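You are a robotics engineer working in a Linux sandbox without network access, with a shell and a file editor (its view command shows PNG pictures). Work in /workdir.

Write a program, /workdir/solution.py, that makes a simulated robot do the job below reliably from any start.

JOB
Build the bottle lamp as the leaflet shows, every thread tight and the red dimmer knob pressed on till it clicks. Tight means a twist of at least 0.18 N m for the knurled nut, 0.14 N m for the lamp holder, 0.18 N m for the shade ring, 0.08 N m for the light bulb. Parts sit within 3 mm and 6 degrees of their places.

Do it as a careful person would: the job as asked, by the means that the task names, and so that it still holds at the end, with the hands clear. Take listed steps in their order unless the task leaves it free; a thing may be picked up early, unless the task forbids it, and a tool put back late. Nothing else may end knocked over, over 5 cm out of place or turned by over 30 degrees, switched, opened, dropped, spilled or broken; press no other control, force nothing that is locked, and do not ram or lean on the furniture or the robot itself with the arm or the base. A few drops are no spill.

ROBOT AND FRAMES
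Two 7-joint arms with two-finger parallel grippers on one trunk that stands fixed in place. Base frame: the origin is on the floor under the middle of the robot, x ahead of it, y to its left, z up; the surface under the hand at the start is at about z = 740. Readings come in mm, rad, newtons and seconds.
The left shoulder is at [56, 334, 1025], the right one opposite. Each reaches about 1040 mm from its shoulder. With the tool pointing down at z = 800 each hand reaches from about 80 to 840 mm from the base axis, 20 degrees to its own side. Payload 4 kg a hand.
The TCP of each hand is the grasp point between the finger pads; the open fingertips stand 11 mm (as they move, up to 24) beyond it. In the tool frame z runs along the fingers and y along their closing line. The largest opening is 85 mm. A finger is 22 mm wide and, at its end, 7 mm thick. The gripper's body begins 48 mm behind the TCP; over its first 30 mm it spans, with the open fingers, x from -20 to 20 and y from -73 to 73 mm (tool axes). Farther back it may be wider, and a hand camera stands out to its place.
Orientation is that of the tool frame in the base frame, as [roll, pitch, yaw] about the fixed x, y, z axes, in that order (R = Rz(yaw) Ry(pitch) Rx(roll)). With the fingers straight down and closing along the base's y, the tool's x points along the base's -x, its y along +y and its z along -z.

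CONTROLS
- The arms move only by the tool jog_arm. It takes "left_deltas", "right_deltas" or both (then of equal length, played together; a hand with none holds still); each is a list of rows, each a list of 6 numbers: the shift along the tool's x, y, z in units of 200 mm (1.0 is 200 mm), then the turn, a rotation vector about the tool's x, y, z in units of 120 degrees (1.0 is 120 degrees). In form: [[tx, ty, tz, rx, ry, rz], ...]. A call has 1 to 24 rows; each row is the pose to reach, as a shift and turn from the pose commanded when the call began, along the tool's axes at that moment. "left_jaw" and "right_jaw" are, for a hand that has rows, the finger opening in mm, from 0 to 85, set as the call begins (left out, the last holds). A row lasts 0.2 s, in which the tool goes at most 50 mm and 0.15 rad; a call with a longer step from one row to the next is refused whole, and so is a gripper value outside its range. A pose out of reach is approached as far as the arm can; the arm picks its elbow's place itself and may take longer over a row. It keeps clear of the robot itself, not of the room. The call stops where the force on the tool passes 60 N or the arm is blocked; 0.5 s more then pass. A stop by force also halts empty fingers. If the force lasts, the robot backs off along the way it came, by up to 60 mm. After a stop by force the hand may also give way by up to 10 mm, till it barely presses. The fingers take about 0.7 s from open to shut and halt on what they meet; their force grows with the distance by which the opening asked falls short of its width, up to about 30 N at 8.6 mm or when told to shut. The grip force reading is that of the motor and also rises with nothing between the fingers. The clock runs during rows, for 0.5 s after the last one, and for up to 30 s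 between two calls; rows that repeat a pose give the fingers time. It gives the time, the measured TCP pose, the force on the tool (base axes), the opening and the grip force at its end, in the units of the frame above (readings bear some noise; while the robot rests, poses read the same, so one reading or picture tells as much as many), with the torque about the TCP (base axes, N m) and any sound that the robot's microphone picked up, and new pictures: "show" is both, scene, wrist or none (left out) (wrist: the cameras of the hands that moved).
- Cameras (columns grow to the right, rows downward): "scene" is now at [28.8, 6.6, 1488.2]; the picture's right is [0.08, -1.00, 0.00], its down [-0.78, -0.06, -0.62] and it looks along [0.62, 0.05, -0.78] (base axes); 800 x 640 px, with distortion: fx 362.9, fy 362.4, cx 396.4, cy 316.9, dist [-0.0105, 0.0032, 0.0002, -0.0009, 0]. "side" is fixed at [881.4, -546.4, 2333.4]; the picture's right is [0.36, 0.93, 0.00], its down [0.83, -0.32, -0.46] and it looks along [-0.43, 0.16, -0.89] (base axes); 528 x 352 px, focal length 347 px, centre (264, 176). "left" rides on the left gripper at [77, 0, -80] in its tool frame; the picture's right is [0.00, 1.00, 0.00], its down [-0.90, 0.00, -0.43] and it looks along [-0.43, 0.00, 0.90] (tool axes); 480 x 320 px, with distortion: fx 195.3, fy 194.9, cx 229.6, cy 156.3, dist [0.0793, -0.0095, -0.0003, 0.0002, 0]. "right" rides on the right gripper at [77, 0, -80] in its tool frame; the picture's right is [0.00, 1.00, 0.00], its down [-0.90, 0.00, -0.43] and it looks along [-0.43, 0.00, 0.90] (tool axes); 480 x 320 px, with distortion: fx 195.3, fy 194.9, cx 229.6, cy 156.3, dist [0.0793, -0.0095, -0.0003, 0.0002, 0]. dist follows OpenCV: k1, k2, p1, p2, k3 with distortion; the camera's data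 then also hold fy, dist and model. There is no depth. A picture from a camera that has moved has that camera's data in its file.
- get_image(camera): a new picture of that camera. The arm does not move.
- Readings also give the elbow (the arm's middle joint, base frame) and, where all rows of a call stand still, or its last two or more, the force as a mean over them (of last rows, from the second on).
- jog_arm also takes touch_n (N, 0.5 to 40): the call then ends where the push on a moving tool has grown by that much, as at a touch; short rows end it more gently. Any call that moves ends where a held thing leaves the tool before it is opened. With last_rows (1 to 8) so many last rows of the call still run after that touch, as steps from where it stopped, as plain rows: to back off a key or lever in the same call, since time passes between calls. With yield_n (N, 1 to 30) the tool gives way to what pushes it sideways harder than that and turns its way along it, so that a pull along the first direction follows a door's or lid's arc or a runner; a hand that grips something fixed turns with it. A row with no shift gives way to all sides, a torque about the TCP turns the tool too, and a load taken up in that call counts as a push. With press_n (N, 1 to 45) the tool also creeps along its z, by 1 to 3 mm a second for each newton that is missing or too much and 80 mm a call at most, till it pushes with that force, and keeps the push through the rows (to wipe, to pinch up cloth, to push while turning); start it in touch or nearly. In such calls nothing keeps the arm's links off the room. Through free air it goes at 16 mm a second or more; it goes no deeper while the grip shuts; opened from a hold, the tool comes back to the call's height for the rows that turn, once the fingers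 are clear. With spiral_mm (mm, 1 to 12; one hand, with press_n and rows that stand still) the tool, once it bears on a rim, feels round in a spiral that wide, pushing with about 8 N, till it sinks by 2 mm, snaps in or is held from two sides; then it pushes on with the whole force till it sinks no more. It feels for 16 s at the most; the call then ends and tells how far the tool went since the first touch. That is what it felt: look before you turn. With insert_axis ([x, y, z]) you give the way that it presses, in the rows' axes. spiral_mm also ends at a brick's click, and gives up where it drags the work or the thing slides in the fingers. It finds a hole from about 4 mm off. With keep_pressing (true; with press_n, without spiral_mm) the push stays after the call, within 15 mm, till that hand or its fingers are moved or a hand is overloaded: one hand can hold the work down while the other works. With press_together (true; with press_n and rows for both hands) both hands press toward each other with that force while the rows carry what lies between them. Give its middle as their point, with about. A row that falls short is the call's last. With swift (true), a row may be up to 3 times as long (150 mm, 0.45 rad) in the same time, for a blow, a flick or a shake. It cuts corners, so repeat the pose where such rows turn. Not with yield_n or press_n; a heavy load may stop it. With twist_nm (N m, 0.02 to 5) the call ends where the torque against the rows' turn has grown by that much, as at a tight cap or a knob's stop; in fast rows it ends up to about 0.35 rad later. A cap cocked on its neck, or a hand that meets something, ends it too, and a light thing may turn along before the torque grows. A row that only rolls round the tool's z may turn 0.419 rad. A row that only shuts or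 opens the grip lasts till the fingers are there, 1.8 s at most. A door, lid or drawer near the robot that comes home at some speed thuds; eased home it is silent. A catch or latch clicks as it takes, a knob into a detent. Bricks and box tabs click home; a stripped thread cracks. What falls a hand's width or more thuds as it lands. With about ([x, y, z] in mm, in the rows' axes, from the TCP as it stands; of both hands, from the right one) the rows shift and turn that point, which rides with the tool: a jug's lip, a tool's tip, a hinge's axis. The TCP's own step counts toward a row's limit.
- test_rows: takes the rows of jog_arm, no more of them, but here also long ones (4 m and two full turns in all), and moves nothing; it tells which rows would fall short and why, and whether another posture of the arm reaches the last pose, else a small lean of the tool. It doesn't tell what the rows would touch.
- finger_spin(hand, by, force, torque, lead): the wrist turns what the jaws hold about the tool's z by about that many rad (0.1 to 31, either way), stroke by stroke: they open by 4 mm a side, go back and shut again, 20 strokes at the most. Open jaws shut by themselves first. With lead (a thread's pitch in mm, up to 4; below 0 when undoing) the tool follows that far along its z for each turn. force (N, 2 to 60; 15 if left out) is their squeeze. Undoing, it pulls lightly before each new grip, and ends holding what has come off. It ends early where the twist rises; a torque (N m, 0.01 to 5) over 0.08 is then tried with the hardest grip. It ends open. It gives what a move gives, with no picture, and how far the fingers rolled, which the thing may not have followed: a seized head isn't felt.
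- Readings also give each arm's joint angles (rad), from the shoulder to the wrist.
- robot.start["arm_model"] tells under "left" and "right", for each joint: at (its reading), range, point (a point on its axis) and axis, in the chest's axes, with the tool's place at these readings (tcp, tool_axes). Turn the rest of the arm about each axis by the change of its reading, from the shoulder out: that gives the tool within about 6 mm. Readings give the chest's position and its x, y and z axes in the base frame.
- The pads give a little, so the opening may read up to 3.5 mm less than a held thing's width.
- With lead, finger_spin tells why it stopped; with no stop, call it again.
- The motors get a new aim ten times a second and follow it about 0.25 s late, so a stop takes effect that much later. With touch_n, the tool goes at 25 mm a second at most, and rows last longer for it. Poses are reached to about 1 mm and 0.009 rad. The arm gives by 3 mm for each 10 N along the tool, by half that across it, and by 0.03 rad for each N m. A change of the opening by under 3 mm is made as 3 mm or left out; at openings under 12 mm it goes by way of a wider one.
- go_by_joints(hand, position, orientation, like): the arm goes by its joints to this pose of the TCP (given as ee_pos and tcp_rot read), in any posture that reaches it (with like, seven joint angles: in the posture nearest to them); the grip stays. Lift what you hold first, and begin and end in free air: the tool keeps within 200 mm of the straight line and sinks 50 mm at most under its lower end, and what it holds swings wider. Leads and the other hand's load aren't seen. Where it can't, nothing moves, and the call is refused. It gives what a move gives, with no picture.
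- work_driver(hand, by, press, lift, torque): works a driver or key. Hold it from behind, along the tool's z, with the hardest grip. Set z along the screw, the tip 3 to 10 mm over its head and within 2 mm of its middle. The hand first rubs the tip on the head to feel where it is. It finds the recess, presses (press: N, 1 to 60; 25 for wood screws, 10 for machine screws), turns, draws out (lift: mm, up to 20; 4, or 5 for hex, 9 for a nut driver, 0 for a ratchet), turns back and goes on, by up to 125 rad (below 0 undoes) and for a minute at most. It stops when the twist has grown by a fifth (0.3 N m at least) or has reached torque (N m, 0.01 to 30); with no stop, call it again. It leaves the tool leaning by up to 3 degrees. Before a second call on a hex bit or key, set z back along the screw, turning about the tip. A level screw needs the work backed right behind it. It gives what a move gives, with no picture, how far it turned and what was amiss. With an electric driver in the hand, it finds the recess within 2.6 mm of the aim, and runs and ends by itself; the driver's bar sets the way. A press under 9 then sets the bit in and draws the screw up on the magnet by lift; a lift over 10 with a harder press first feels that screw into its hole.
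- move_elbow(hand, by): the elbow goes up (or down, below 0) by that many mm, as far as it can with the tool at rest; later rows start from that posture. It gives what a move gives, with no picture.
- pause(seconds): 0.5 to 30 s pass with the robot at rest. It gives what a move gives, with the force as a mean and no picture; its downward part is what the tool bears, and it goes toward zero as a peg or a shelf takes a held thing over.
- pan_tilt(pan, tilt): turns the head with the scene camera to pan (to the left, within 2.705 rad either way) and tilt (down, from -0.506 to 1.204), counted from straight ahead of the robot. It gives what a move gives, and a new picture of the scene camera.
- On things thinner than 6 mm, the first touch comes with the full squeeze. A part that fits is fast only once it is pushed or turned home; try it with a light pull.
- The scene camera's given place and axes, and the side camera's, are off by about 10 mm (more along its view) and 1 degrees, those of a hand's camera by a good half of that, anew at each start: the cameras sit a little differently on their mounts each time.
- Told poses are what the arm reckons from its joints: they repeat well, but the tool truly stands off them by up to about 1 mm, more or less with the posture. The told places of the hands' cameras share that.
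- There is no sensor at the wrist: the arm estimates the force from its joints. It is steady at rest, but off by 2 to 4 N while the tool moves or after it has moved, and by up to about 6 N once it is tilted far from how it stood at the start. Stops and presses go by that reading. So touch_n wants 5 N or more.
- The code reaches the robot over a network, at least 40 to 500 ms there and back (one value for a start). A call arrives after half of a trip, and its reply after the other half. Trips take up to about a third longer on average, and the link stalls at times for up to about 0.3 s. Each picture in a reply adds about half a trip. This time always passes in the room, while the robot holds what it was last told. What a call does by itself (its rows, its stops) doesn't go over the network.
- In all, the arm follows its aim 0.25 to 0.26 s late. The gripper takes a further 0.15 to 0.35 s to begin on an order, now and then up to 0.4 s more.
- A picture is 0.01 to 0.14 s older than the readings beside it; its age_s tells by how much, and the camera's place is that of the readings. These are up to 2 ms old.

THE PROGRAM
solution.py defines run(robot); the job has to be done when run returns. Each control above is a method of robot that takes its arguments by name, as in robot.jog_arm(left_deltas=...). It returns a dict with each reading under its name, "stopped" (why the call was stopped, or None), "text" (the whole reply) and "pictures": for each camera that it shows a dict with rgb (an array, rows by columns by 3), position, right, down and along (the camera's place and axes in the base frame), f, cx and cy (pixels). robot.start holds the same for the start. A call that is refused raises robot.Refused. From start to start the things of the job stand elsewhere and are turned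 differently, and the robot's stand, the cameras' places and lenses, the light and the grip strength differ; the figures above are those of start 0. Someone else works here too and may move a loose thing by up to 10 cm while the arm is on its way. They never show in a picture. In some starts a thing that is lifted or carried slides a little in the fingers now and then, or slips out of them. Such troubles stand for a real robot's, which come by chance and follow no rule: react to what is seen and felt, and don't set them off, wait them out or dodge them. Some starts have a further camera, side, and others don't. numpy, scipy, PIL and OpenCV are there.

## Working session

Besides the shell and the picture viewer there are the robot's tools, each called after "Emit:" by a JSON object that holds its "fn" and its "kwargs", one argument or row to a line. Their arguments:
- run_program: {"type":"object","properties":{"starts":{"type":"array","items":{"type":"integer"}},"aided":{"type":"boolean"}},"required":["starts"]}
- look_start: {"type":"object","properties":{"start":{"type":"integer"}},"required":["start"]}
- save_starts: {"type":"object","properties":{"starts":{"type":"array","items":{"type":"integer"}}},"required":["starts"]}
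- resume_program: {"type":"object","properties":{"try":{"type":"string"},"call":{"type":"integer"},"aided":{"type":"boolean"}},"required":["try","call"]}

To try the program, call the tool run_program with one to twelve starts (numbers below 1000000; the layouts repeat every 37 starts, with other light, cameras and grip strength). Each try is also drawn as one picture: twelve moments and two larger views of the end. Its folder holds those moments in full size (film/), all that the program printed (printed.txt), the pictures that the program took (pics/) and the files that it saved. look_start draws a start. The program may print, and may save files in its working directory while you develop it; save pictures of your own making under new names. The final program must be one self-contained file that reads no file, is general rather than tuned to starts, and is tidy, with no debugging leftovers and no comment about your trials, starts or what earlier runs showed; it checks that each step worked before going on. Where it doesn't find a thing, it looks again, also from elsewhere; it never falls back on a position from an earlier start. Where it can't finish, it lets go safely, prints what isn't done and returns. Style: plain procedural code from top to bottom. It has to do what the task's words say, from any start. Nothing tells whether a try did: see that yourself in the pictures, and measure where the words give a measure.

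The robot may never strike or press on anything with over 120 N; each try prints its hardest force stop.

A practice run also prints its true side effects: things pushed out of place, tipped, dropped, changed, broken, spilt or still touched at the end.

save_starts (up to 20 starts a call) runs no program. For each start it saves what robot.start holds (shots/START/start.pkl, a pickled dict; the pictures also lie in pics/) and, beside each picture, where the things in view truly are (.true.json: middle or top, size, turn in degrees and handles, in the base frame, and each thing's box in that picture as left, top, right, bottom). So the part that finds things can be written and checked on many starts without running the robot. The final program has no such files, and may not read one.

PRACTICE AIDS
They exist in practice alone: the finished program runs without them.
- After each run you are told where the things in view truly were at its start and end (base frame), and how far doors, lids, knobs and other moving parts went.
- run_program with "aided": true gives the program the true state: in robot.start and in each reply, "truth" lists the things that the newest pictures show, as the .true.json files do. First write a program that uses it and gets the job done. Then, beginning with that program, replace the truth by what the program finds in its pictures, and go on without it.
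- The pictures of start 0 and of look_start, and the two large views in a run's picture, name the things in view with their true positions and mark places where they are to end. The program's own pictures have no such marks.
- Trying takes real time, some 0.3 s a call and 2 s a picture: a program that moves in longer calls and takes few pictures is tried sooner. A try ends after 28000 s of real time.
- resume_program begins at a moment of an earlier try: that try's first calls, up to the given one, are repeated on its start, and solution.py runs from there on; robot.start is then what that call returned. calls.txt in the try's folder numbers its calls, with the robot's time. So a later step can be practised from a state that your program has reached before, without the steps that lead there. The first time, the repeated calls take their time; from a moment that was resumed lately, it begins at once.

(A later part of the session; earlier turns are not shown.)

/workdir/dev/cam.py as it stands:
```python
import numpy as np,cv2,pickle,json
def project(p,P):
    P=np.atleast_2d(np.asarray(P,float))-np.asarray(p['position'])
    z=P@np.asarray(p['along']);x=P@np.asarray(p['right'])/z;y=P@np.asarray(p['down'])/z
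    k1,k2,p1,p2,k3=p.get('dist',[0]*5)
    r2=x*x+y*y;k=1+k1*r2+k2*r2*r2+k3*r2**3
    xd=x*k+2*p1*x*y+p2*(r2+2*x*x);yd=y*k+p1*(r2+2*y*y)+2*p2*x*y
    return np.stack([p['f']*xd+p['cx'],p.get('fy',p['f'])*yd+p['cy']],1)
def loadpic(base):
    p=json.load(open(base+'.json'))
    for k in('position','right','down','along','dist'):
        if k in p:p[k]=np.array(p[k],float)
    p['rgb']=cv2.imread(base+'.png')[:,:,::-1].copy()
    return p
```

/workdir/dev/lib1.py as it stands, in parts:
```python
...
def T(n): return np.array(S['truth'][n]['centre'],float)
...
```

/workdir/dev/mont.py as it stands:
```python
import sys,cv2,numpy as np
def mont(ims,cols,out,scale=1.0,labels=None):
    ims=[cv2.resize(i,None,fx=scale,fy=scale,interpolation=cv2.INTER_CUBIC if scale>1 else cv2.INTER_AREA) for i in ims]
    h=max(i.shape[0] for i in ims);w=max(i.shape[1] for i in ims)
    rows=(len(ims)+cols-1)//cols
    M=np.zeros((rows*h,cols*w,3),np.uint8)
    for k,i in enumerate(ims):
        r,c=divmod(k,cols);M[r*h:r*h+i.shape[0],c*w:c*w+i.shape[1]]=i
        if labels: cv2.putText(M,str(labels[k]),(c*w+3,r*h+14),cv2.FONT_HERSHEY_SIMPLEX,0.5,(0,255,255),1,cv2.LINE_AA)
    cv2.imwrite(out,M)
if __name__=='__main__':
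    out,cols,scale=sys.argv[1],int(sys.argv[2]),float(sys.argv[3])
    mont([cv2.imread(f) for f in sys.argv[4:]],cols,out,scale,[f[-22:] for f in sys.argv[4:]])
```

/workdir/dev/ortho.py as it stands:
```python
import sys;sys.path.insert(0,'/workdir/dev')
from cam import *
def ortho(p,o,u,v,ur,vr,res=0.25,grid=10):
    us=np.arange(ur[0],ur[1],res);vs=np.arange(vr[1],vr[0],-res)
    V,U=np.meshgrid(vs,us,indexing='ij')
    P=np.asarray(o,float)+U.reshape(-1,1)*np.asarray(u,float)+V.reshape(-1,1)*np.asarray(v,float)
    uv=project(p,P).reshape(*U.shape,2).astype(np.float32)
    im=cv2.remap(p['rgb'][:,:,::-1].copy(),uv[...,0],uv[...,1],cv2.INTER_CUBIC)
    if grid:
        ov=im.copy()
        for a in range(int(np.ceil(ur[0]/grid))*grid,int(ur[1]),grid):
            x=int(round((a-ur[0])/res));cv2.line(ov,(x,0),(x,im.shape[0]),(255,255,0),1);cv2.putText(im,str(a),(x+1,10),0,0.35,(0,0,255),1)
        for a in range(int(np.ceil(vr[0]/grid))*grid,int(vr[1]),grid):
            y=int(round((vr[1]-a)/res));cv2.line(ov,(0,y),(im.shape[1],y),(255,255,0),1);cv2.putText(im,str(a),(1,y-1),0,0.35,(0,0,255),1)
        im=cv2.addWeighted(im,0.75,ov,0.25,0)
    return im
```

View /workdir/tmp/a.png

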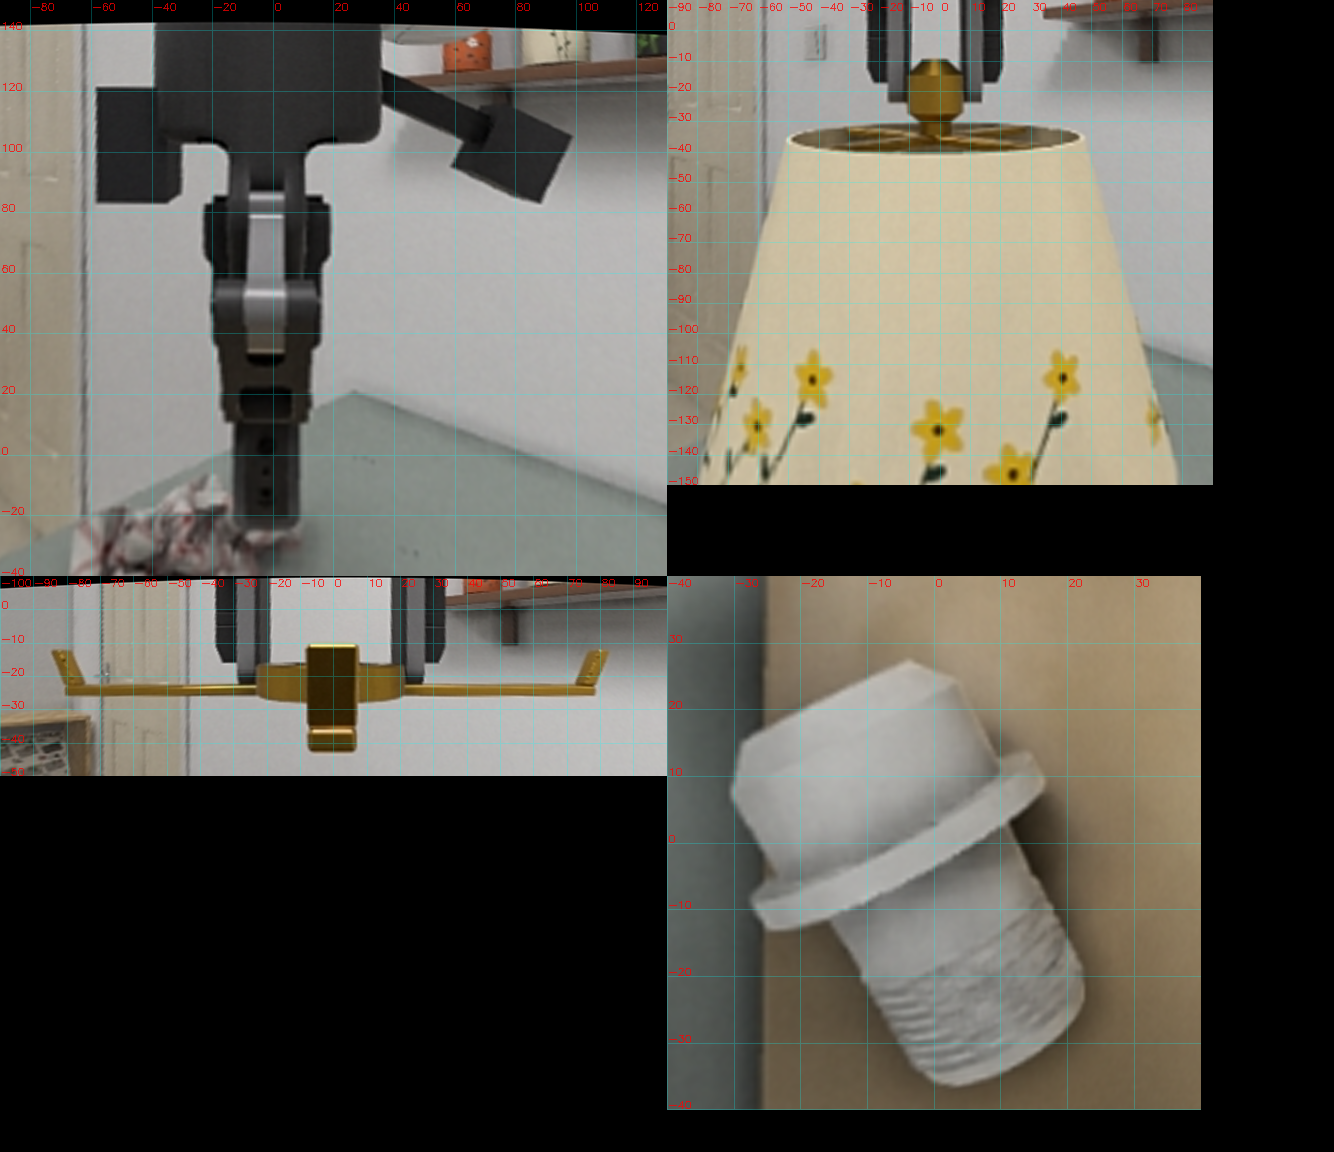

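```bash
cd /workdir; mkdir -p src; cat > src/a_base.py <<'E'
"""Builds the bottle lamp of the leaflet with two arms and their hand cameras.

Lengths are in mm and angles in degrees unless a name says otherwise.
"""
import cv2
import numpy as np
from scipy.optimize import least_squares
from scipy.spatial.transform import Rotation

UP = np.array([0.0, 0.0, 1.0])
HANDS = ("left", "right")
TABLE_Z = 740.0
BOARD_Z = 749.0

STATE = {}


class StepFailed(Exception):
    """A step did not work out; the caller may try it again."""


# ---------------------------------------------------------------- geometry

def unit(v):
    v = np.asarray(v, float)
    return v / np.maximum(np.linalg.norm(v, axis=-1, keepdims=True), 1e-12)


def wrap(angle):
    return (np.asarray(angle) + 180.0) % 360.0 - 180.0


def heading(v):
    return float(np.degrees(np.arctan2(v[1], v[0])))


def level(angle):
    return np.array([np.cos(np.radians(angle)), np.sin(np.radians(angle)), 0.0])


def angle_between(a, b):
    return float(np.degrees(np.arccos(np.clip(unit(a) @ unit(b), -1, 1))))


def tool_rot(azimuth, tilt=0.0, roll=0.0):
    """Tool pointing down with its camera toward azimuth; tilt swings the fingers that way."""
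    angles = np.stack(np.broadcast_arrays(azimuth, roll, -np.asarray(tilt, float)), -1)
    return Rotation.from_euler("ZXY", angles, degrees=True).as_matrix() @ np.diag([1.0, -1.0, -1.0])


def tool_angles(rot):
    """Azimuth, tilt and roll of a tool orientation."""
    azimuth, roll, pitch = Rotation.from_matrix(rot @ np.diag([1.0, -1.0, -1.0])).as_euler("ZXY", degrees=True)
    return np.array([azimuth, -pitch, roll])


def frame_along(axis):
    """The least rotation that takes the upward direction to axis."""
    cross = np.cross(UP, axis)
    if np.linalg.norm(cross) < 1e-9:
        return np.eye(3) if axis[2] > 0 else np.diag([1.0, -1.0, -1.0])
    return Rotation.from_rotvec(unit(cross) * np.arctan2(np.linalg.norm(cross), axis[2])).as_matrix()

E
cat > src/b_motion.py <<'E'

# ---------------------------------------------------------------- the robot's calls

def call(control, **arguments):
    reply = getattr(STATE["robot"], control)(**arguments)
    STATE["reply"] = reply
    return reply


def pose(hand):
    reply = STATE["reply"]
    return (np.array(reply[hand + "_ee_pos"], float),
            Rotation.from_euler("xyz", reply[hand + "_tcp_rot"]).as_matrix())


def opening(hand):
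    return float(STATE["reply"][hand + "_grip_width"])


def force(hand):
    return np.array(STATE["reply"][hand + "_contact_force"], float)


def jog(hand, poses, jaw=None, **options):
    """Plays up to 24 poses, each a position and an orientation, in one call."""
    origin, axes = STATE["aim"].get(hand) or pose(hand)
    rows = [np.r_[axes.T @ (p - origin) / 200.0,
                  Rotation.from_matrix(axes.T @ r).as_rotvec() / np.radians(120)].tolist() for p, r in poses]
    options[hand + "_deltas"] = rows
    if jaw is not None:
        options[hand + "_jaw"] = float(np.clip(jaw, 0, 85))
    reply = call("jog_arm", **options)
    position, rot = pose(hand)
    arrived = (np.linalg.norm(position - poses[-1][0]) < 2.5 and not reply["stopped"] and "press_n" not in options
               and Rotation.from_matrix(rot.T @ poses[-1][1]).magnitude() < 0.025)
    STATE["aim"][hand] = poses[-1] if arrived else None
    return arrived


def aim(hand):
    """The pose that the hand was last told to hold."""
    return STATE["aim"].get(hand) or pose(hand)


def line(start, end, step=45.0, turn=7.5):
    """Evenly spaced poses after start up to end."""
    rotvec = Rotation.from_matrix(start[1].T @ end[1]).as_rotvec()
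    count = max(1, int(np.ceil(max(np.linalg.norm(end[0] - start[0]) / step, np.degrees(np.linalg.norm(rotvec)) / turn))))
    return [(start[0] + (end[0] - start[0]) * s, start[1] @ Rotation.from_rotvec(rotvec * s).as_matrix())
            for s in np.arange(1, count + 1) / count]


def play(hand, poses, jaw=None, **options):
    """Plays any number of poses; tells whether the hand got to the last one."""
    for first in range(0, len(poses), 24):
        if not jog(hand, poses[first:first + 24], jaw, **options):
            gap = np.linalg.norm(pose(hand)[0] - poses[first:first + 24][-1][0])
            if STATE["reply"]["stopped"] or gap > 8 or first + 24 >= len(poses):
                return False
        jaw = None
    return True


def move(hand, position, rot=None, jaw=None, step=45.0, **options):
    start = aim(hand)
    end = (np.asarray(position, float), start[1] if rot is None else rot)
    return play(hand, line(start, end, step), jaw, **options)


def shift(hand, by, **options):
    return move(hand, aim(hand)[0] + np.asarray(by, float), **options)


def set_jaw(hand, width):
    jog(hand, [aim(hand)], width)
    return opening(hand)


# ---------------------------------------------------------------- reach

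def arm_model(start, hand):
    model = start["arm_model"][hand]
    chest, axes = np.array(start["chest position"]), np.array(start["chest axes"]).T
    points = np.array(model["point"]) @ axes.T + chest
    tcp = axes @ np.array(model["tcp"]) + chest
    return {"at": np.array(model["at"]), "range": np.array(model["range"]), "points": points, "tcp": tcp,
            "axes": unit(np.array(model["axis"]) @ axes.T),
            "rot": Rotation.from_matrix(axes @ np.array(model["tool_axes"]).T).as_matrix(),
            "shoulder": np.array([points[0, 0], points[0, 1], points[1, 2]]),
            "upper": np.linalg.norm(points[3] - points[1]), "fore": np.linalg.norm(points[5] - points[3]),
            "wrist": np.linalg.norm(tcp - points[5])}


def joint_frames(arm, joints):
    """The tool's pose and each joint's point and axis at these joint angles (rad)."""
    turns = Rotation.from_rotvec(arm["axes"] * (joints - arm["at"])[:, None]).as_matrix()
    rot, offset, points, axes = np.eye(3), np.zeros(3), [], []
    for point, axis, turn in zip(arm["points"], arm["axes"], turns):
        points.append(rot @ point + offset)
        axes.append(rot @ axis)
        offset = offset + rot @ (point - turn @ point)
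        rot = rot @ turn
    return rot @ arm["tcp"] + offset, rot @ arm["rot"], np.array(points), np.array(axes)


def elbow_up(hand, positions, rots):
    """Elbow, wrist and joint angles (rad) of the posture with the highest elbow, for many poses."""
    arm = STATE["arms"][hand]
    wrists = positions - arm["wrist"] * rots[:, :, 2]
    out = wrists - arm["shoulder"]
    span, flat = np.linalg.norm(out, axis=1), np.hypot(out[:, 0], out[:, 1])
    upper, fore = arm["upper"], arm["fore"]
    bend = np.arccos(np.clip((span ** 2 - upper ** 2 - fore ** 2) / (2 * upper * fore), -1, 1))
    lean = np.arctan2(flat, out[:, 2]) - np.arctan2(fore * np.sin(bend), upper + fore * np.cos(bend))
    swing = np.arctan2(out[:, 1], out[:, 0])
    ahead = np.stack([np.cos(swing), np.sin(swing), 0 * swing], 1)
    elbows = arm["shoulder"] + upper * (ahead * np.sin(lean)[:, None] + UP * np.cos(lean)[:, None])
    forearm = Rotation.from_euler("ZY", np.stack([swing, lean + bend], 1)).as_matrix()
    local = forearm.transpose(0, 2, 1) @ rots @ np.diag([-1.0, -1.0, 1.0])
    sign = np.where(local[:, 0, 2] >= 0, 1.0, -1.0)
    pitch = sign * np.arccos(np.clip(local[:, 2, 2], -1, 1))
    twist = np.arctan2(sign * local[:, 1, 2], sign * local[:, 0, 2])
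    spin = np.arctan2(sign * local[:, 2, 1], -sign * local[:, 2, 0])
    mirror = 1.0 if hand == "left" else -1.0
    joints = np.stack([-mirror * swing, lean, 0 * lean, bend, mirror * twist, pitch, mirror * spin], 1)
    return elbows, wrists, joints


def reach_margin(hand, positions, rots):
    """How far (rad) the poses stay inside comfortable joint ranges; below 0 they are not used."""
    _, wrists, joints = elbow_up(hand, positions, rots)
    arm = STATE["arms"][hand]
    span = np.linalg.norm(wrists - arm["shoulder"], axis=1)
    inward = wrists[:, 1] * (-1.0 if hand == "left" else 1.0)
    return np.min([(arm["upper"] + arm["fore"] - 12 - span) / 80, 2.42 - joints[:, 3], 1.95 - np.abs(joints[:, 5]),
                   2.75 - np.abs(joints[:, 6]), 2.75 - np.abs(joints[:, 4] + joints[:, 6]) + 2 * np.sin(joints[:, 5]) ** 2,
                   2.0 - np.abs(joints[:, 0]), joints[:, 1] + 0.7,
                   (np.hypot(wrists[:, 0], wrists[:, 1]) - 230) / 100, (230 - inward) / 100], axis=0)


def go_by_joints(hand, position, rot):
    joints = elbow_up(hand, position[None], rot[None])[2][0]
    STATE["aim"][hand] = None
    try:
        call("go_by_joints", hand=hand, position=position.tolist(),
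             orientation=Rotation.from_matrix(rot).as_euler("xyz").tolist(), like=joints.tolist())
    except STATE["robot"].Refused:
        return False
    return np.linalg.norm(pose(hand)[0] - position) < 5


# ---------------------------------------------------------------- clearance

def fingertip(width):
    """How far the fingertips stand beyond the TCP at this opening."""
    return 24.0 - 57.15 + np.sqrt(57.15 ** 2 - (width / 2 - 5.5) ** 2)


def hand_spheres(width):
    """Spheres (x, y, z, radius in the tool frame) that stand for the hand; the first 24 are its fingers."""
    half, tip = width / 2, fingertip(width)
    fingers = [(x, side * (half + out), tip - back, radius) for side in (-1, 1)
               for out, back, radius, xs in ((3.7, 3.5, 3.7, (-7.3, 0, 7.3)), (7, 12, 7, (-4.5, 0, 4.5)),
                                             (7, 22, 7.5, (-4.5, 0, 4.5)), (9, 33, 9, (-5, 0, 5))) for x in xs]
    links = [(x, side * y, z, radius) for side in (-1, 1) for x in (-6, 6)
             for y, z, radius in ((half + 14, tip - 47, 13), (half / 2 + 34, tip - 62, 14),
                                  (half / 4 + 48, -60, 15), (half / 2 + 15, -55, 14))]
    body = [(0, y, -68, 20) for y in (-30, 0, 30)] + [(0, 0, -122, 42)] + [(0, 0, z, 47) for z in (-165, -210, -260, -309)]
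    box = [(-47, y, z, 12) for y in (-13, 13) for z in (-91, -112)] + [(-54, y, -85, 4) for y in (-18, 0, 18)]
    camera = [(80, y, -100, 21) for y in (-6, 6)] + [(52, 0, -115, 10)] + [(62, y, -156, 22) for y in (-28, 0, 28)]
    return np.array(fingers + links + body + box + camera, float)


def floor_height(points):
    """Height of the board or the table under these points."""
    board = STATE["board"]
    local = np.abs((np.asarray(points)[..., :2] - board["centre"]) @ board["axes"])
    return np.where((local <= board["half"]).all(-1), BOARD_Z, TABLE_Z)


def clearance(hand, positions, rots, width, posts, load=None, fingers_on_floor=False):
    """Least gap of hand, load and forearm to the posts (x, y, radius, bottom, top) and the furniture."""
    spheres = hand_spheres(width)
    if load is not None:
        spheres = np.vstack([spheres, load])
    centres = positions[:, None] + spheres[:, :3] @ rots.transpose(0, 2, 1)
    elbows, wrists, _ = elbow_up(hand, positions, rots)
    forearm = wrists[:, None] + (elbows - wrists)[:, None] * np.array([0.2, 0.4, 0.6, 0.8, 1.0])[:, None]
    centres = np.concatenate([centres, forearm], 1).astype(np.float32)
    radii = np.r_[spheres[:, 3], [62.0] * 5].astype(np.float32)
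    board = STATE["board"]
    local = (centres[..., :2] - board["centre"]) @ board["axes"]
    height = centres[..., 2]
    floor = height - floor_height(centres)
    if fingers_on_floor:
        floor[:, :24] += 30
    cloths = np.maximum(np.maximum(board["half"][1] + 50 - np.abs(local[..., 1]), -20 - local[..., 0]), height - 800)
    leaflet = np.maximum(0.866 * (STATE["leaflet"] - local[..., 0]) + 0.5 * (height - TABLE_Z), height - 1012)
    leaflet = np.maximum(leaflet, -230 - local[..., 1])
    gap = np.minimum(np.minimum(floor, cloths), leaflet)
    for x, y, radius, bottom, top in posts:
        across = np.hypot(centres[..., 0] - x, centres[..., 1] - y) - radius
        along = np.maximum(height - top, bottom - height)
        gap = np.minimum(gap, np.hypot(np.maximum(across, 0), np.maximum(along, 0)) + np.minimum(np.maximum(across, along), 0))
    return (gap - radii).min(1)


# ---------------------------------------------------------------- travel

def waypoint(hand, position, rot):
    """Position and tool angles, the azimuth counted so that the last joint never has to wrap round."""
    angles = tool_angles(rot)
    outward = heading(position - STATE["arms"][hand]["wrist"] * rot[:, 2] - STATE["arms"][hand]["shoulder"])
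    angles[0] = outward + wrap(angles[0] - outward)
    return np.r_[position, angles]


def sample_path(waypoints, step=44.0, turn=7.5):
    samples = []
    for a, b in zip(waypoints[:-1], waypoints[1:]):
        change = np.abs(b - a)
        count = int(np.ceil(max(np.linalg.norm(change[:3]) / step, (np.hypot(change[3], change[4]) + change[5]) / turn)))
        samples += [a + (b - a) * k / count for k in range(1, count + 1)]
    samples = np.array(samples or [waypoints[-1]])
    return samples[:, :3], tool_rot(samples[:, 3], samples[:, 4], samples[:, 5])


def plan_path(hand, position, rot, width, posts, load):
    """The shortest of some paths over the things on the table that is in reach and keeps clear of them."""
    start, goal = waypoint(hand, *aim(hand)), waypoint(hand, position, rot)
    shoulder = STATE["arms"][hand]["shoulder"]
    ends = clearance(hand, np.array([start[:3], goal[:3]]), np.array([aim(hand)[1], rot]), width, posts, load)

    def raised(point, height, inward):
        return point + np.r_[unit((shoulder - point[:3]) * [1, 1, 0])[:2] * inward, max(0.0, height - point[2]), 0, 0, 0]

    routes = [[start, goal]]
    for height in (830, 880, 930, 980, 1030, 1070, 1110, 1150, 1190, 1230):
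        for inward in (0, 90):
            first, last = raised(start, height, 0), raised(goal, height, 0)
            if inward:
                routes.append([start, raised((start + goal) / 2, height, 2 * inward), goal])
                routes.append([start, raised(start, start[2] + 50, 0), raised(start, height, inward),
                               raised(goal, height, inward), raised(goal, goal[2] + 50, 0), goal])
                routes.append([start, raised(start, start[2] + 50, 0), raised(start, height, inward), last, goal])
                routes.append([start, first, raised(goal, height, inward), raised(goal, goal[2] + 50, 0), goal])
            else:
                routes += [[start, first, last, goal], [start, first, goal], [start, last, goal]]
    routes.sort(key=lambda route: len(sample_path(route)[0]))
    lowest = min(0.0, reach_margin(hand, start[None, :3], aim(hand)[1][None])[0] - 0.02)
    best, best_score = None, -np.inf
    for route in routes:
        positions, rots = sample_path(route, 12.0, 5.0)
        if reach_margin(hand, positions, rots).min() < lowest - 0.05:
            continue
        wanted = np.minimum(22.0, np.minimum(ends[0] - 2 + 0.15 * np.linalg.norm(positions - start[:3], axis=1),
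                                             ends[1] - 2 + 0.15 * np.linalg.norm(positions - goal[:3], axis=1)))
        score = (clearance(hand, positions, rots, width, posts, load) - wanted).min()
        if score > best_score:
            best, best_score = route, score
        if score >= 0:
            break
    return best if best_score > -14 else None


def raise_elbow(hand):
    position, rot = pose(hand)
    lack = elbow_up(hand, position[None], rot[None])[0][0, 2] - STATE["reply"][hand + "_elbow"][2]
    if lack > 25:
        STATE["aim"][hand] = None
        call("move_elbow", hand=hand, by=float(lack + 20))


def travel(hand, position, rot, jaw=None, skip=()):
    """Takes the hand to a pose along a clear path, and keeps the other hand out of the way."""
    position = np.asarray(position, float)
    make_way(hand)
    for _ in range(3):
        width = max(opening(hand), jaw or 0)
        route = plan_path(hand, position, rot, width, obstacles(skip), load_spheres(hand))
        if route is None:
            raise StepFailed("no clear way for the %s hand" % hand)
        STATE["parked"][hand] = False
        arrived = play(hand, list(zip(*sample_path(route))), jaw)
        if not arrived and STATE["reply"]["stopped"]:
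            raise StepFailed("the %s hand was stopped on its way" % hand)
        if arrived or np.linalg.norm(pose(hand)[0] - position) < 4:
            raise_elbow(hand)
            return
        go_by_joints(hand, *pose(hand))
    raise StepFailed("the %s hand does not get to its pose" % hand)


def rest_pose(hand):
    side = 1.0 if hand == "left" else -1.0
    return np.array([370.0, side * 500.0, 1030.0]), tool_rot(0.0)


def park(hand):
    if not STATE["parked"][hand]:
        other = HANDS[1 - HANDS.index(hand)]
        was, STATE["parked"][other] = STATE["parked"][other], True
        travel(hand, *rest_pose(hand))
        STATE["parked"].update({hand: True, other: was})


def make_way(hand):
    park(HANDS[1 - HANDS.index(hand)])

E
cat > dev/test_kin.py <<'E'
import pickle,time
src=open('/workdir/src/a_base.py').read()+open('/workdir/src/b_motion.py').read()
exec(src)
np.set_printoptions(precision=2,suppress=True,linewidth=170)
st=pickle.load(open('/workdir/shots/0/start.pkl','rb'))
STATE['arms']={h:arm_model(st,h) for h in HANDS}
rng=np.random.default_rng(0)
for h in HANDS:
    a=STATE['arms'][h];print(a['upper'],a['fore'],a['wrist'],a['shoulder'])
    for k in range(5):
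        p=np.array([rng.uniform(350,650),rng.uniform(-200,200),rng.uniform(800,1000)]);R=tool_rot(rng.uniform(-120,120),rng.uniform(-30,80),rng.uniform(-10,10))
        q=elbow_up(h,p[None],R[None])[2][0];P,RR,_,_=joint_frames(a,q)
        print(q,P-p,np.degrees(Rotation.from_matrix(RR.T@R).magnitude()).round(1),reach_margin(h,p[None],R[None]),tool_angles(R))
E
python3 dev/test_kin.py
```

```text
420.86093431372035 314.3841372737447 309.5021001547615 [  59.77  329.92 1024.9 ]
[ 0.29  1.16  0.    1.22 -1.14  1.25  2.5 ] [-0.05 -0.95  0.15] 0.0 [0.25] [-116.03   59.46    8.26]
[ 0.78  1.34  0.    0.42  0.7   2.2  -2.52] [-0.91 -0.58 -0.26] 0.0 [-0.25] [104.42  59.74  -9.95]
[ 0.46  0.86  0.    1.49  1.43 -0.79 -0.87] [-0.63 -0.69 -0.22] 0.0 [0.93] [-77.84  64.95   0.83]
[ 0.38  0.77  0.    2.03  1.51 -0.68 -0.42] [-0.67 -0.82 -0.07] 0.0 [0.39] [-90.17  43.77   2.94]
[ 0.78  1.34  0.    0.    0.38  2.54 -2.54] [-70.54  67.92 -23.23] 0.0 [-1.41] [115.4   45.41   3.01]
420.7757822780679 314.4576846652331 309.5002100161174 [  60.03 -330.08 1024.9 ]
[ 0.43  0.65  0.    1.88 -0.88  0.22  1.34] [-0.41  1.49  0.28] 0.0 [0.54] [53.16 27.79 -3.8 ]
[ 1.1   1.    0.    0.6   0.56  1.67 -1.65] [-1.4   0.75 -0.15] 0.0 [-0.33] [-34.13  32.87  -3.56]
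[0.55 0.74 0.   1.32 0.06 1.16 1.06] [-0.93  1.42  0.06] 0.0 [0.79] [93.67 -5.01  2.46]
[ 1.3   1.5   0.    0.    1.04  2.4  -1.77] [ -6.08 -16.77  -1.59] 0.0 [-1.64] [-62.55  66.41  -8.83]
[0.58 0.46 0.   1.84 0.24 0.83 0.5 ] [-0.91  1.35  0.01] 0.0 [0.58] [71.12 -4.63 -8.96]
```

```bash
cd /workdir; python3 - <<'E'
import sys;sys.path.insert(0,'dev')
from ortho import *
from mont import mont
L=[]
for f in('runs/007_start0/pics/006_left','runs/007_start0/pics/007_left','runs/007_start0/pics/017_right','runs/008_start0/pics/140_right'):
    L.append(ortho(loadpic(f),[562,79,771],[1,0,0],[0,1,0],(-80,80),(-80,80),0.35,10))
L.append(ortho(loadpic('runs/008_start0/pics/140_right'),[612,83,771],[0,1,0],[0,0,1],(-20,20),(-15,25),0.09,5))
L.append(ortho(loadpic('runs/007_start0/pics/006_left'),[562,79,978],[0,1,0],[0,0,1],(-20,20),(-30,10),0.09,5))
mont(L,3,'tmp/a.png')
E
```

```text
(no output)
```

View /workdir/tmp/a.png

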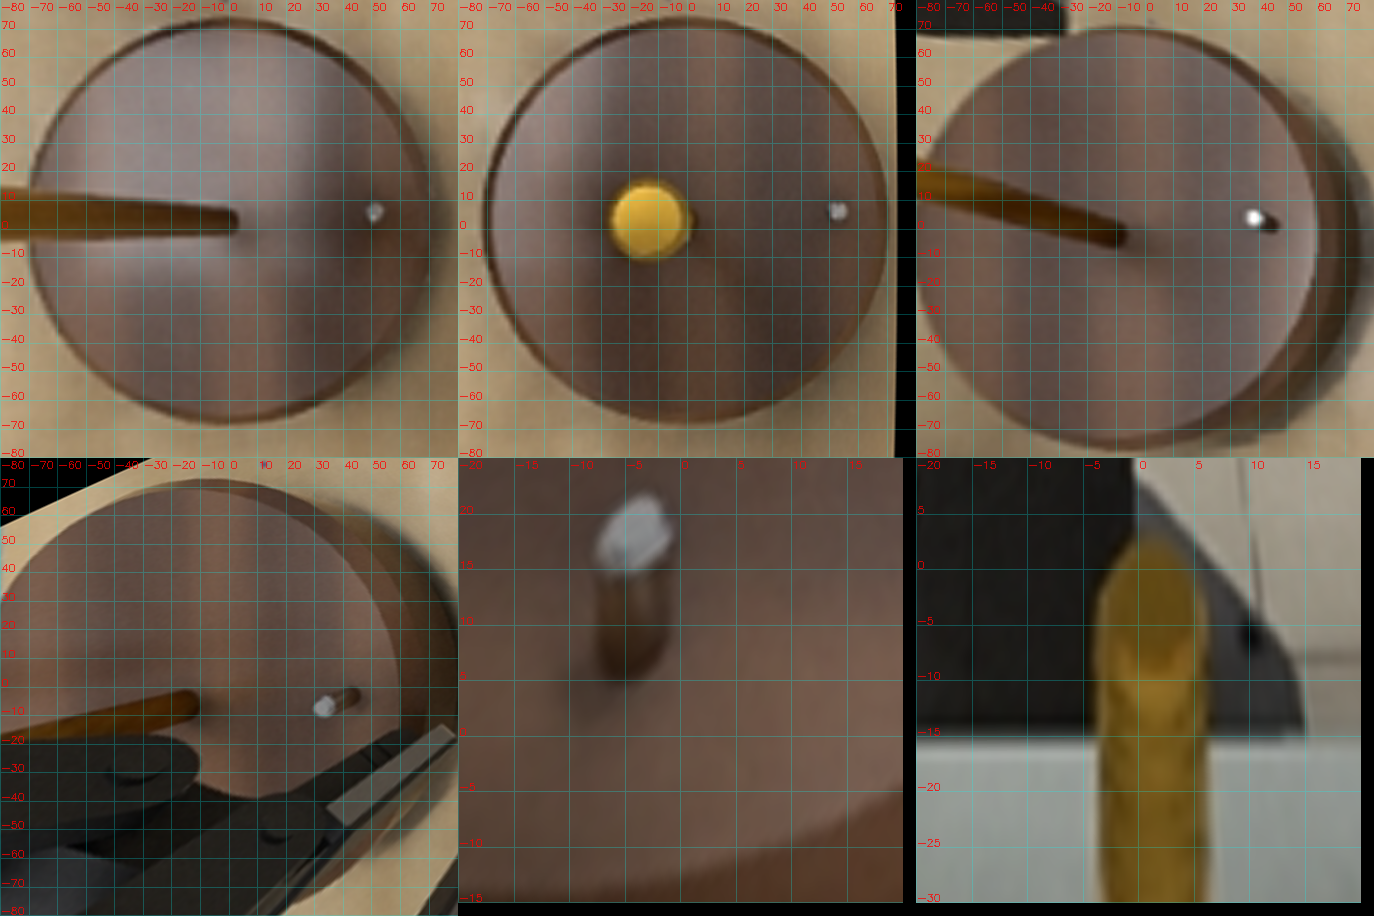

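```bash
cd /workdir; cat > dev/aid.py <<'E'
np.set_printoptions(precision=2,suppress=True,linewidth=170)
TR={}
_call=call
def call(control,**a):
    r=_call(control,**a)
    for t in r.get('truth') or []:TR[t['name']]=t
    return r
def T(n):return np.array(TR[n]['centre'],float)
def rep(h,tag=''):
    r=STATE['reply']
    print(tag,'| t',r['time'],h[0],r[h+'_ee_pos'],tool_angles(pose(h)[1]).round(1),'F',r[h+'_contact_force'],'M',r[h+'_moment'],'w',r[h+'_grip_width'],r[h+'_grip_force'])
    std=('time','left_','right_','chest','head')
    for l in r['text'].split('\n'):
        if not l.startswith(std) and 'joints allow' not in l and 'stops so far' not in l:print('     >>',l[:300])
def tr(*names):
    call('get_image',camera='side')
    for n in names:print('   T',n,TR[n]['centre'],TR[n]['yaw'],TR[n]['tilt'],TR[n]['foot_top_z'])
def obstacles(skip=()):
    L=[]
    for n,t in TR.items():
        if n in skip or n in('lamp project board','lamp leaflet') or 'size' not in t or 'towel' in n or 'cloth' in n or n==STATE.get('held'):continue
        c=t['centre']
        if n=='lamp foot':L+=[(c[0],c[1],72,740,778),(c[0],c[1],5,740,978)]
        else:L.append((c[0],c[1],max(t['size'][:2])/2+(25 if n=='shade carrier' else 0),t['foot_top_z'][0],t['foot_top_z'][1]))
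    return L
def load_spheres(h):return STATE['load'].get(h)
def setup(robot):
    STATE.update(robot=robot,reply=robot.start,aim={},parked={'left':False,'right':False},load={})
    for t in robot.start.get('truth') or []:TR[t['name']]=t
    import pickle,os
    STATE['arms']={h:arm_model(ARM0 if 'arm_model' not in robot.start else robot.start,h) for h in HANDS}
def setboard(c):
    STATE['board']={'centre':np.array(c[:2],float),'axes':np.eye(2),'half':np.array([170,430.])};STATE['leaflet']=200
def home():
    for h in HANDS:
        go_by_joints(h,*rest_pose(h));STATE['parked'][h]=True
def grasp_pose(h,c,z0,width,tilt,skip,azs=range(-180,180,10),above=8):
    "part axis through c, floor z0"
    best=None
    tip=fingertip(width);t=np.radians(abs(tilt))
    low=(tip-3.5)*np.cos(t)+7.3*np.sin(t)+3.7
    for az in azs:
        R=tool_rot(az,tilt);zc=max(z0+1.5+low,c[2]+above*np.cos(t))
        d=(zc-c[2])/np.cos(t) if abs(tilt)<1 else min(tip-7,(zc-c[2])/np.cos(t))
        p=np.array([c[0],c[1],zc])-R[:,2]*[1,1,0]*d
        rm=reach_margin(h,np.array([p,p+[0,0,40]]),np.array([R,R])).min()
        cl=clearance(h,p[None],R[None],width+14,obstacles(skip),fingers_on_floor=True)[0]
        out=heading(p-STATE['arms'][h]['shoulder'])
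        s=min(cl,15)+min(rm,0.3)*30-abs(wrap(az-out))*0.02-(100 if rm<0 else 0)
        if best is None or s>best[0]:best=(s,p,R,cl,rm)
    return best[1],best[2]
def pick(h,n,width,tilt,c=None,z0=BOARD_Z,**k):
    c0=T(n);c=c0 if c is None else c
    p,R=grasp_pose(h,c,z0,width,tilt,(n,),**k)
    travel(h,p+[0,0,45],R,jaw=width+16)
    move(h,p,R,step=15);set_jaw(h,0);rep(h,'grip '+n)
    P,RR=pose(h);STATE['held']=n
    off=RR.T@(c0-P);STATE['load'][h]=np.array([[*off,max(TR[n]['size'])/2]])
    shift(h,[0,0,40]);return off,RR.T@UP
def over(h,off,tilt,target,az=None):
    az=heading(target-STATE['arms'][h]['shoulder']) if az is None else az
    R=tool_rot(az,tilt);return target-R@off,R
def release(h,extra=12):
    set_jaw(h,opening(h)+extra);STATE['load'][h]=None;STATE['held']=None
E
python3 - <<'E'
import pickle
st=pickle.load(open('/workdir/shots/1/start.pkl','rb'))
open('/workdir/dev/arm0.py','w').write('ARM0='+repr({k:st[k] for k in('arm_model','chest position','chest axes')})+'\n')
E
cat > dev/exp1.py <<'E'
def run(robot):
    setup(robot);setboard(T('lamp project board'));home()
    h='left';f=T('lamp foot')
    # weigh and move the foot
    R=tool_rot(-30,60);p=np.array([f[0],f[1],900])-R[:,2]*10
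    travel(h,p-R[:,2]*60,R,jaw=40);move(h,p,R);set_jaw(h,0);call('pause',seconds=0.6);rep(h,'rod held')
    shift(h,[0,0,15],step=8);call('pause',seconds=0.6);rep(h,'lifted');tr('lamp foot')
    shift(h,[50,30,0],step=15);shift(h,[0,0,-20],step=5,touch_n=6);rep(h,'down');set_jaw(h,40);shift(h,-R[:,2]*60);tr('lamp foot')
    f=T('lamp foot');yaw=TR['lamp foot']['yaw']
    # knob
    h='right'
    off,ax=pick(h,'dimmer knob',21,25)
    s=f+52*level(yaw-90);s[2]=810
    print('off',off)
    best=None
    for az in range(-180,180,10):
        p,R=over(h,off,25,s-[0,0,25],az)
        sc=min(clearance(h,p[None],R[None],35,obstacles(),fingers_on_floor=False)[0]*0+clearance(h,p[None],R[None],35,[(f[0],f[1],5,740,978)])[0],20)+30*min(0.3,reach_margin(h,p[None],R[None])[0])
        if best is None or sc>best[0]:best=(sc,az)
    p,R=over(h,off,25,s,best[1]);travel(h,p,R);call('get_image',camera=h);rep(h,'over shaft')
    shift(h,[0,0,-30],step=5,touch_n=6);rep(h,'touch');tr('dimmer knob')
    ax=(R.T@-UP).tolist()
    jog(h,[aim(h)]*3,press_n=20,spiral_mm=4,insert_axis=ax);rep(h,'spiral');tr('dimmer knob')
    jog(h,[aim(h)]*8,press_n=35,insert_axis=ax);rep(h,'press');tr('dimmer knob')
    release(h);shift(h,[0,0,30]);call('get_image',camera=h);tr('dimmer knob','lamp foot')
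    h='left'
    for n,w,tilt,zc in(('brass foot cup',60,56,None),('drilled bottle',26,30,858),('twine collar',37,30,None),('brass neck cap',33,30,None),('yellow wooden bead',32,30,None),('white spacer',22,30,None),('green wooden bead',27,30,None),('knurled nut',27,0,None)):
        c=T(n);hh=TR[n]['size'][2]
        if zc:c[2]=zc
        off,ax=pick(h,n,w,tilt,c)
        f=T('lamp foot')
        p,R=over(h,off,tilt,np.array([f[0],f[1],978+hh/2+12]));travel(h,p,R);call('get_image',camera=h)
        shift(h,[0,0,-22],step=5,touch_n=6);rep(h,n+' enter')
        if n=='knurled nut':break
        if STATE['reply']['stopped']:
            jog(h,[aim(h)]*3,press_n=8,spiral_mm=4,insert_axis=(R.T@-UP).tolist());rep(h,'spiral')
        shift(h,[0,0,-220],step=10,touch_n=7);rep(h,n+' down')
        release(h);shift(h,-R[:,2]*45);tr(n,'lamp foot')
    tr(n)
    call('finger_spin',hand=h,by=3.0,lead=1.0);rep(h,'spin');tr(n)
    call('finger_spin',hand=h,by=6.0,lead=1.0);rep(h,'spin');tr(n)
E
cat src/a_base.py src/b_motion.py dev/arm0.py dev/aid.py dev/exp1.py > solution.py
```

```text
(no output)
```

Emit:
{"fn": "run_program", "kwargs": {
  "starts": [1],
  "aided": true
}}

```text
start 1: the program crashed; ended at 14 s after 2 calls; force stops 0; side effects: none; picture: runs/009_start1/film.png
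truly, at the start (base frame, mm): lamp foot middle [462.0, 39.0, 863.0], turned -179.0 degrees; brass foot cup middle [474.0, 327.0, 755.0], turned -74.0 degrees; drilled bottle middle [622.0, 232.0, 809.0], turned -90.0 degrees; twine collar middle [494.0, 421.0, 756.0], turned 6.0 degrees; brass neck cap middle [451.0, 216.0, 755.0], turned -95.0 degrees; yellow wooden bead middle [437.0, 455.0, 760.0], turned -30.0 degrees; white spacer middle [409.0, 394.0, 754.0], turned 62.0 degrees; green wooden bead middle [614.0, 463.0, 758.0], turned 99.0 degrees; shade carrier middle [412.0, -298.0, 755.0], turned 108.0 degrees; lamp shade middle [608.0, -343.0, 807.0], turned 93.0 degrees; knurled nut middle [597.0, 308.0, 754.0], turned 21.0 degrees; lamp holder middle [543.0, -184.0, 768.0], turned -85.0 degrees; shade ring middle [641.0, -122.0, 755.0], turned -62.0 degrees; light bulb middle [587.0, -36.0, 765.0], turned 53.0 degrees; dimmer knob middle [666.0, 19.0, 757.0], turned -167.0 degrees; lamp project board middle [522.0, 72.0, 752.0], turned -90.0 degrees
truly, at the end (base frame, mm): lamp foot middle [462.0, 39.0, 863.0], turned -179.0 degrees; brass foot cup middle [474.0, 327.0, 755.0], turned -74.0 degrees; drilled bottle middle [622.0, 232.0, 809.0], turned -90.0 degrees; twine collar middle [494.0, 421.0, 756.0], turned 6.0 degrees; brass neck cap middle [451.0, 216.0, 755.0], turned -95.0 degrees; yellow wooden bead middle [437.0, 455.0, 760.0], turned -30.0 degrees; white spacer middle [409.0, 394.0, 754.0], turned 62.0 degrees; green wooden bead middle [614.0, 463.0, 758.0], turned 99.0 degrees; shade carrier middle [412.0, -298.0, 755.0], turned 108.0 degrees; lamp shade middle [608.0, -343.0, 807.0], turned 93.0 degrees; knurled nut middle [597.0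, 308.0, 754.0], turned 21.0 degrees; lamp holder middle [543.0, -184.0, 768.0], turned -85.0 degrees; shade ring middle [641.0, -122.0, 755.0], turned -62.0 degrees; light bulb middle [587.0, -36.0, 765.0], turned 53.0 degrees; dimmer knob middle [666.0, 19.0, 757.0], turned -167.0 degrees; checked tea towel middle [711.0, -511.0, 761.0], its own corners [[839.0, -499.0, 742.0], [718.0, -439.0, 742.0], [657.0, -571.0, 741.0], [698.0, -572.0, 742.0]], 17% lying open
Traceback (most recent call last):
  File "solution.py", line 443, in run
    travel(h,p-R[:,2]*60,R,jaw=40);move(h,p,R);set_jaw(h,0);call('pause',seconds=0.6);rep(h,'rod held')
    ~~~~~~^^^^^^^^^^^^^^^^^^^^^^^^
  File "solution.py", line 345, in travel
    raise StepFailed("no clear way for the %s hand" % hand)
<run_path>.StepFailed: no clear way for the left hand
```

```bash
cd /workdir; cat >> dev/aid.py <<'E'
def over(h,off,tilt,target,az=None,drop=0,posts=None,w=50):
    if az is None:
        best=None;out=heading(target-STATE['arms'][h]['shoulder'])
        for a in range(-180,180,10):
            R=tool_rot(a,tilt);p=target-R@off;P=np.array([p,p-[0,0,drop],p-[0,0,drop]-R[:,2]*60]);RR=np.array([R]*3)
            rm=reach_margin(h,P,RR).min();cl=clearance(h,P,RR,w,obstacles(('lamp foot',)) if posts is None else posts).min()
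            s=min(cl,15)+min(rm,0.3)*30-abs(wrap(a-out))*0.02-(100 if rm<0 else 0)
            if best is None or s>best[0]:best=(s,a)
        az=best[1]
    R=tool_rot(az,tilt);return target-R@off,R
E
python3 - <<'E'
s=open('/workdir/dev/exp1.py').read()
s=s.replace("R=tool_rot(-30,60);p=np.array([f[0],f[1],900])-R[:,2]*10","p,R=over(h,np.array([0,0,10.]),55,np.array([f[0],f[1],930]))")
s=s.replace("978+hh/2+12]));","978+hh/2+12]),drop=210 if tilt>50 else 100,posts=[]);")
open('/workdir/dev/exp1.py','w').write(s)
E
cat src/a_base.py src/b_motion.py dev/arm0.py dev/aid.py dev/exp1.py > solution.py
```

```text
(no output)
```

Emit:
{"fn": "run_program", "kwargs": {
  "starts": [1],
  "aided": true
}}

```text
start 1: the program crashed; ended at 31 s after 14 calls; force stops 0; side effects: none; picture: runs/010_start1/film.png
truly, at the start (base frame, mm): lamp foot middle [462.0, 39.0, 863.0], turned -179.0 degrees; brass foot cup middle [474.0, 327.0, 755.0], turned -74.0 degrees; drilled bottle middle [622.0, 232.0, 809.0], turned -90.0 degrees; twine collar middle [494.0, 421.0, 756.0], turned 6.0 degrees; brass neck cap middle [451.0, 216.0, 755.0], turned -95.0 degrees; yellow wooden bead middle [437.0, 455.0, 760.0], turned -30.0 degrees; white spacer middle [409.0, 394.0, 754.0], turned 62.0 degrees; green wooden bead middle [614.0, 463.0, 758.0], turned 99.0 degrees; shade carrier middle [412.0, -298.0, 755.0], turned 108.0 degrees; lamp shade middle [608.0, -343.0, 807.0], turned 93.0 degrees; knurled nut middle [597.0, 308.0, 754.0], turned 21.0 degrees; lamp holder middle [543.0, -184.0, 768.0], turned -85.0 degrees; shade ring middle [641.0, -122.0, 755.0], turned -62.0 degrees; light bulb middle [587.0, -36.0, 765.0], turned 53.0 degrees;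 dimmer knob middle [666.0, 19.0, 757.0], turned -167.0 degrees; lamp project board middle [522.0, 72.0, 752.0], turned -90.0 degrees
truly, at the end (base frame, mm): lamp foot middle [513.0, 70.0, 863.0], turned -179.0 degrees; brass foot cup middle [474.0, 327.0, 755.0], turned -74.0 degrees; drilled bottle middle [622.0, 232.0, 809.0], turned -90.0 degrees; twine collar middle [494.0, 421.0, 756.0], turned 6.0 degrees; brass neck cap middle [451.0, 216.0, 755.0], turned -95.0 degrees; yellow wooden bead middle [437.0, 455.0, 760.0], turned -30.0 degrees; white spacer middle [409.0, 394.0, 754.0], turned 62.0 degrees; green wooden bead middle [614.0, 463.0, 758.0], turned 99.0 degrees; shade carrier middle [412.0, -298.0, 755.0], turned 108.0 degrees; lamp shade middle [608.0, -343.0, 807.0], turned 93.0 degrees; knurled nut middle [597.0, 308.0, 754.0], turned 21.0 degrees; lamp holder middle [540.0, -184.0, 768.0], turned -114.0 degrees; shade ring middle [641.0, -122.0, 755.0], turned -62.0 degrees; light bulb middle [589.0, -38.0, 765.0], turned 29.0 degrees; dimmer knob middle [666.0, 19.0, 757.0], turned -167.0 degrees; lamp project board middle [522.0, 72.0, 752.0], turned -90.0 degrees
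rod held | t 21.9 l [462.1, 47.3, 933.9] [-90.1  54.8   0.1] F [-1.0, 1.3, 1.3] M [0.23, 0.03, 0.11] w 9.9 44.0
lifted | t 24.4 l [462.3, 47.6, 948.3] [-90.   54.6   0.1] F [-0.1, 1.4, -10.9] M [-0.06, -0.06, 0.29] w 9.9 44.1
   T lamp foot [462.0, 40.0, 878.0] -179.0 0 [763.0, 992.0]
down | t 28.1 l [512.7, 78.0, 934.0] [-90.   54.8  -0. ] F [1.4, 0.3, -10.6] M [-0.13, 0.06, 0.16] w 9.9 43.0
     >> stopped in row 4 (left hand): the force on the tool changed by as much as was asked; the commanded pose now lies on the row's line, as far along as the tool got
   T lamp foot [513.0, 70.0, 863.0] -179.0 0 [749.0, 978.0]
Traceback (most recent call last):
  File "solution.py", line 459, in run
    off,ax=pick(h,'dimmer knob',21,25)
           ~~~~^^^^^^^^^^^^^^^^^^^^^^^
  File "solution.py", line 428, in pick
    travel(h,p+[0,0,45],R,jaw=width+16)
    ~~~~~~^^^^^^^^^^^^^^^^^^^^^^^^^^^^^
  File "solution.py", line 340, in travel
    make_way(hand)
    ~~~~~~~~^^^^^^
  File "solution.py", line 371, in make_way
    park(HANDS[1 - HANDS.index(hand)])
    ~~~~^^^^^^^^^^^^^^^^^^^^^^^^^^^^^^
  File "solution.py", line 366, in park
    travel(hand, *rest_pose(hand))
    ~~~~~~^^^^^^^^^^^^^^^^^^^^^^^^
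  File "solution.py", line 342, in travel
    width = max(opening(hand), jaw or 0)
                ~~~~~~~^^^^^^
  File "solution.py", line 80, in opening
    return float(STATE["reply"][hand + "_grip_width"])
                 ~~~~~~~~~~~~~~^^^^^^^^^^^^^^^^^^^^^^
KeyError: 'left_grip_width'
```

```bash
cd /workdir; cat runs/010_start1/printed.txt | cut -c1-260
```

```text
rod held | t 21.9 l [462.1, 47.3, 933.9] [-90.1  54.8   0.1] F [-1.0, 1.3, 1.3] M [0.23, 0.03, 0.11] w 9.9 44.0
lifted | t 24.4 l [462.3, 47.6, 948.3] [-90.   54.6   0.1] F [-0.1, 1.4, -10.9] M [-0.06, -0.06, 0.29] w 9.9 44.1
   T lamp foot [462.0, 40.0, 878.0] -179.0 0 [763.0, 992.0]
down | t 28.1 l [512.7, 78.0, 934.0] [-90.   54.8  -0. ] F [1.4, 0.3, -10.6] M [-0.13, 0.06, 0.16] w 9.9 43.0
     >> stopped in row 4 (left hand): the force on the tool changed by as much as was asked; the commanded pose now lies on the row's line, as far along as the tool got
   T lamp foot [513.0, 70.0, 863.0] -179.0 0 [749.0, 978.0]
Traceback (most recent call last):
  File "solution.py", line 459, in run
    off,ax=pick(h,'dimmer knob',21,25)
           ~~~~^^^^^^^^^^^^^^^^^^^^^^^
  File "solution.py", line 428, in pick
    travel(h,p+[0,0,45],R,jaw=width+16)
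    ~~~~~~^^^^^^^^^^^^^^^^^^^^^^^^^^^^^
  File "solution.py", line 340, in travel
    make_way(hand)
    ~~~~~~~~^^^^^^
  File "solution.py", line 371, in make_way
    park(HANDS[1 - HANDS.index(hand)])
    ~~~~^^^^^^^^^^^^^^^^^^^^^^^^^^^^^^
  File "solution.py", line 366, in park
    travel(hand, *rest_pose(hand))
    ~~~~~~^^^^^^^^^^^^^^^^^^^^^^^^
  File "solution.py", line 342, in travel
    width = max(opening(hand), jaw or 0)
                ~~~~~~~^^^^^^
  File "solution.py", line 80, in opening
    return float(STATE["reply"][hand + "_grip_width"])
                 ~~~~~~~~~~~~~~^^^^^^^^^^^^^^^^^^^^^^
KeyError: 'left_grip_width'
```

```bash
cd /workdir; python3 - <<'E'
s=open('/workdir/src/b_motion.py').read()
s=s.replace('''    STATE["reply"] = reply
''','''    if "left_ee_pos" in reply:
        STATE["reply"] = reply
''')
open('/workdir/src/b_motion.py','w').write(s)
E
cat src/a_base.py src/b_motion.py dev/arm0.py dev/aid.py dev/exp1.py > solution.py
```

```text
(no output)
```

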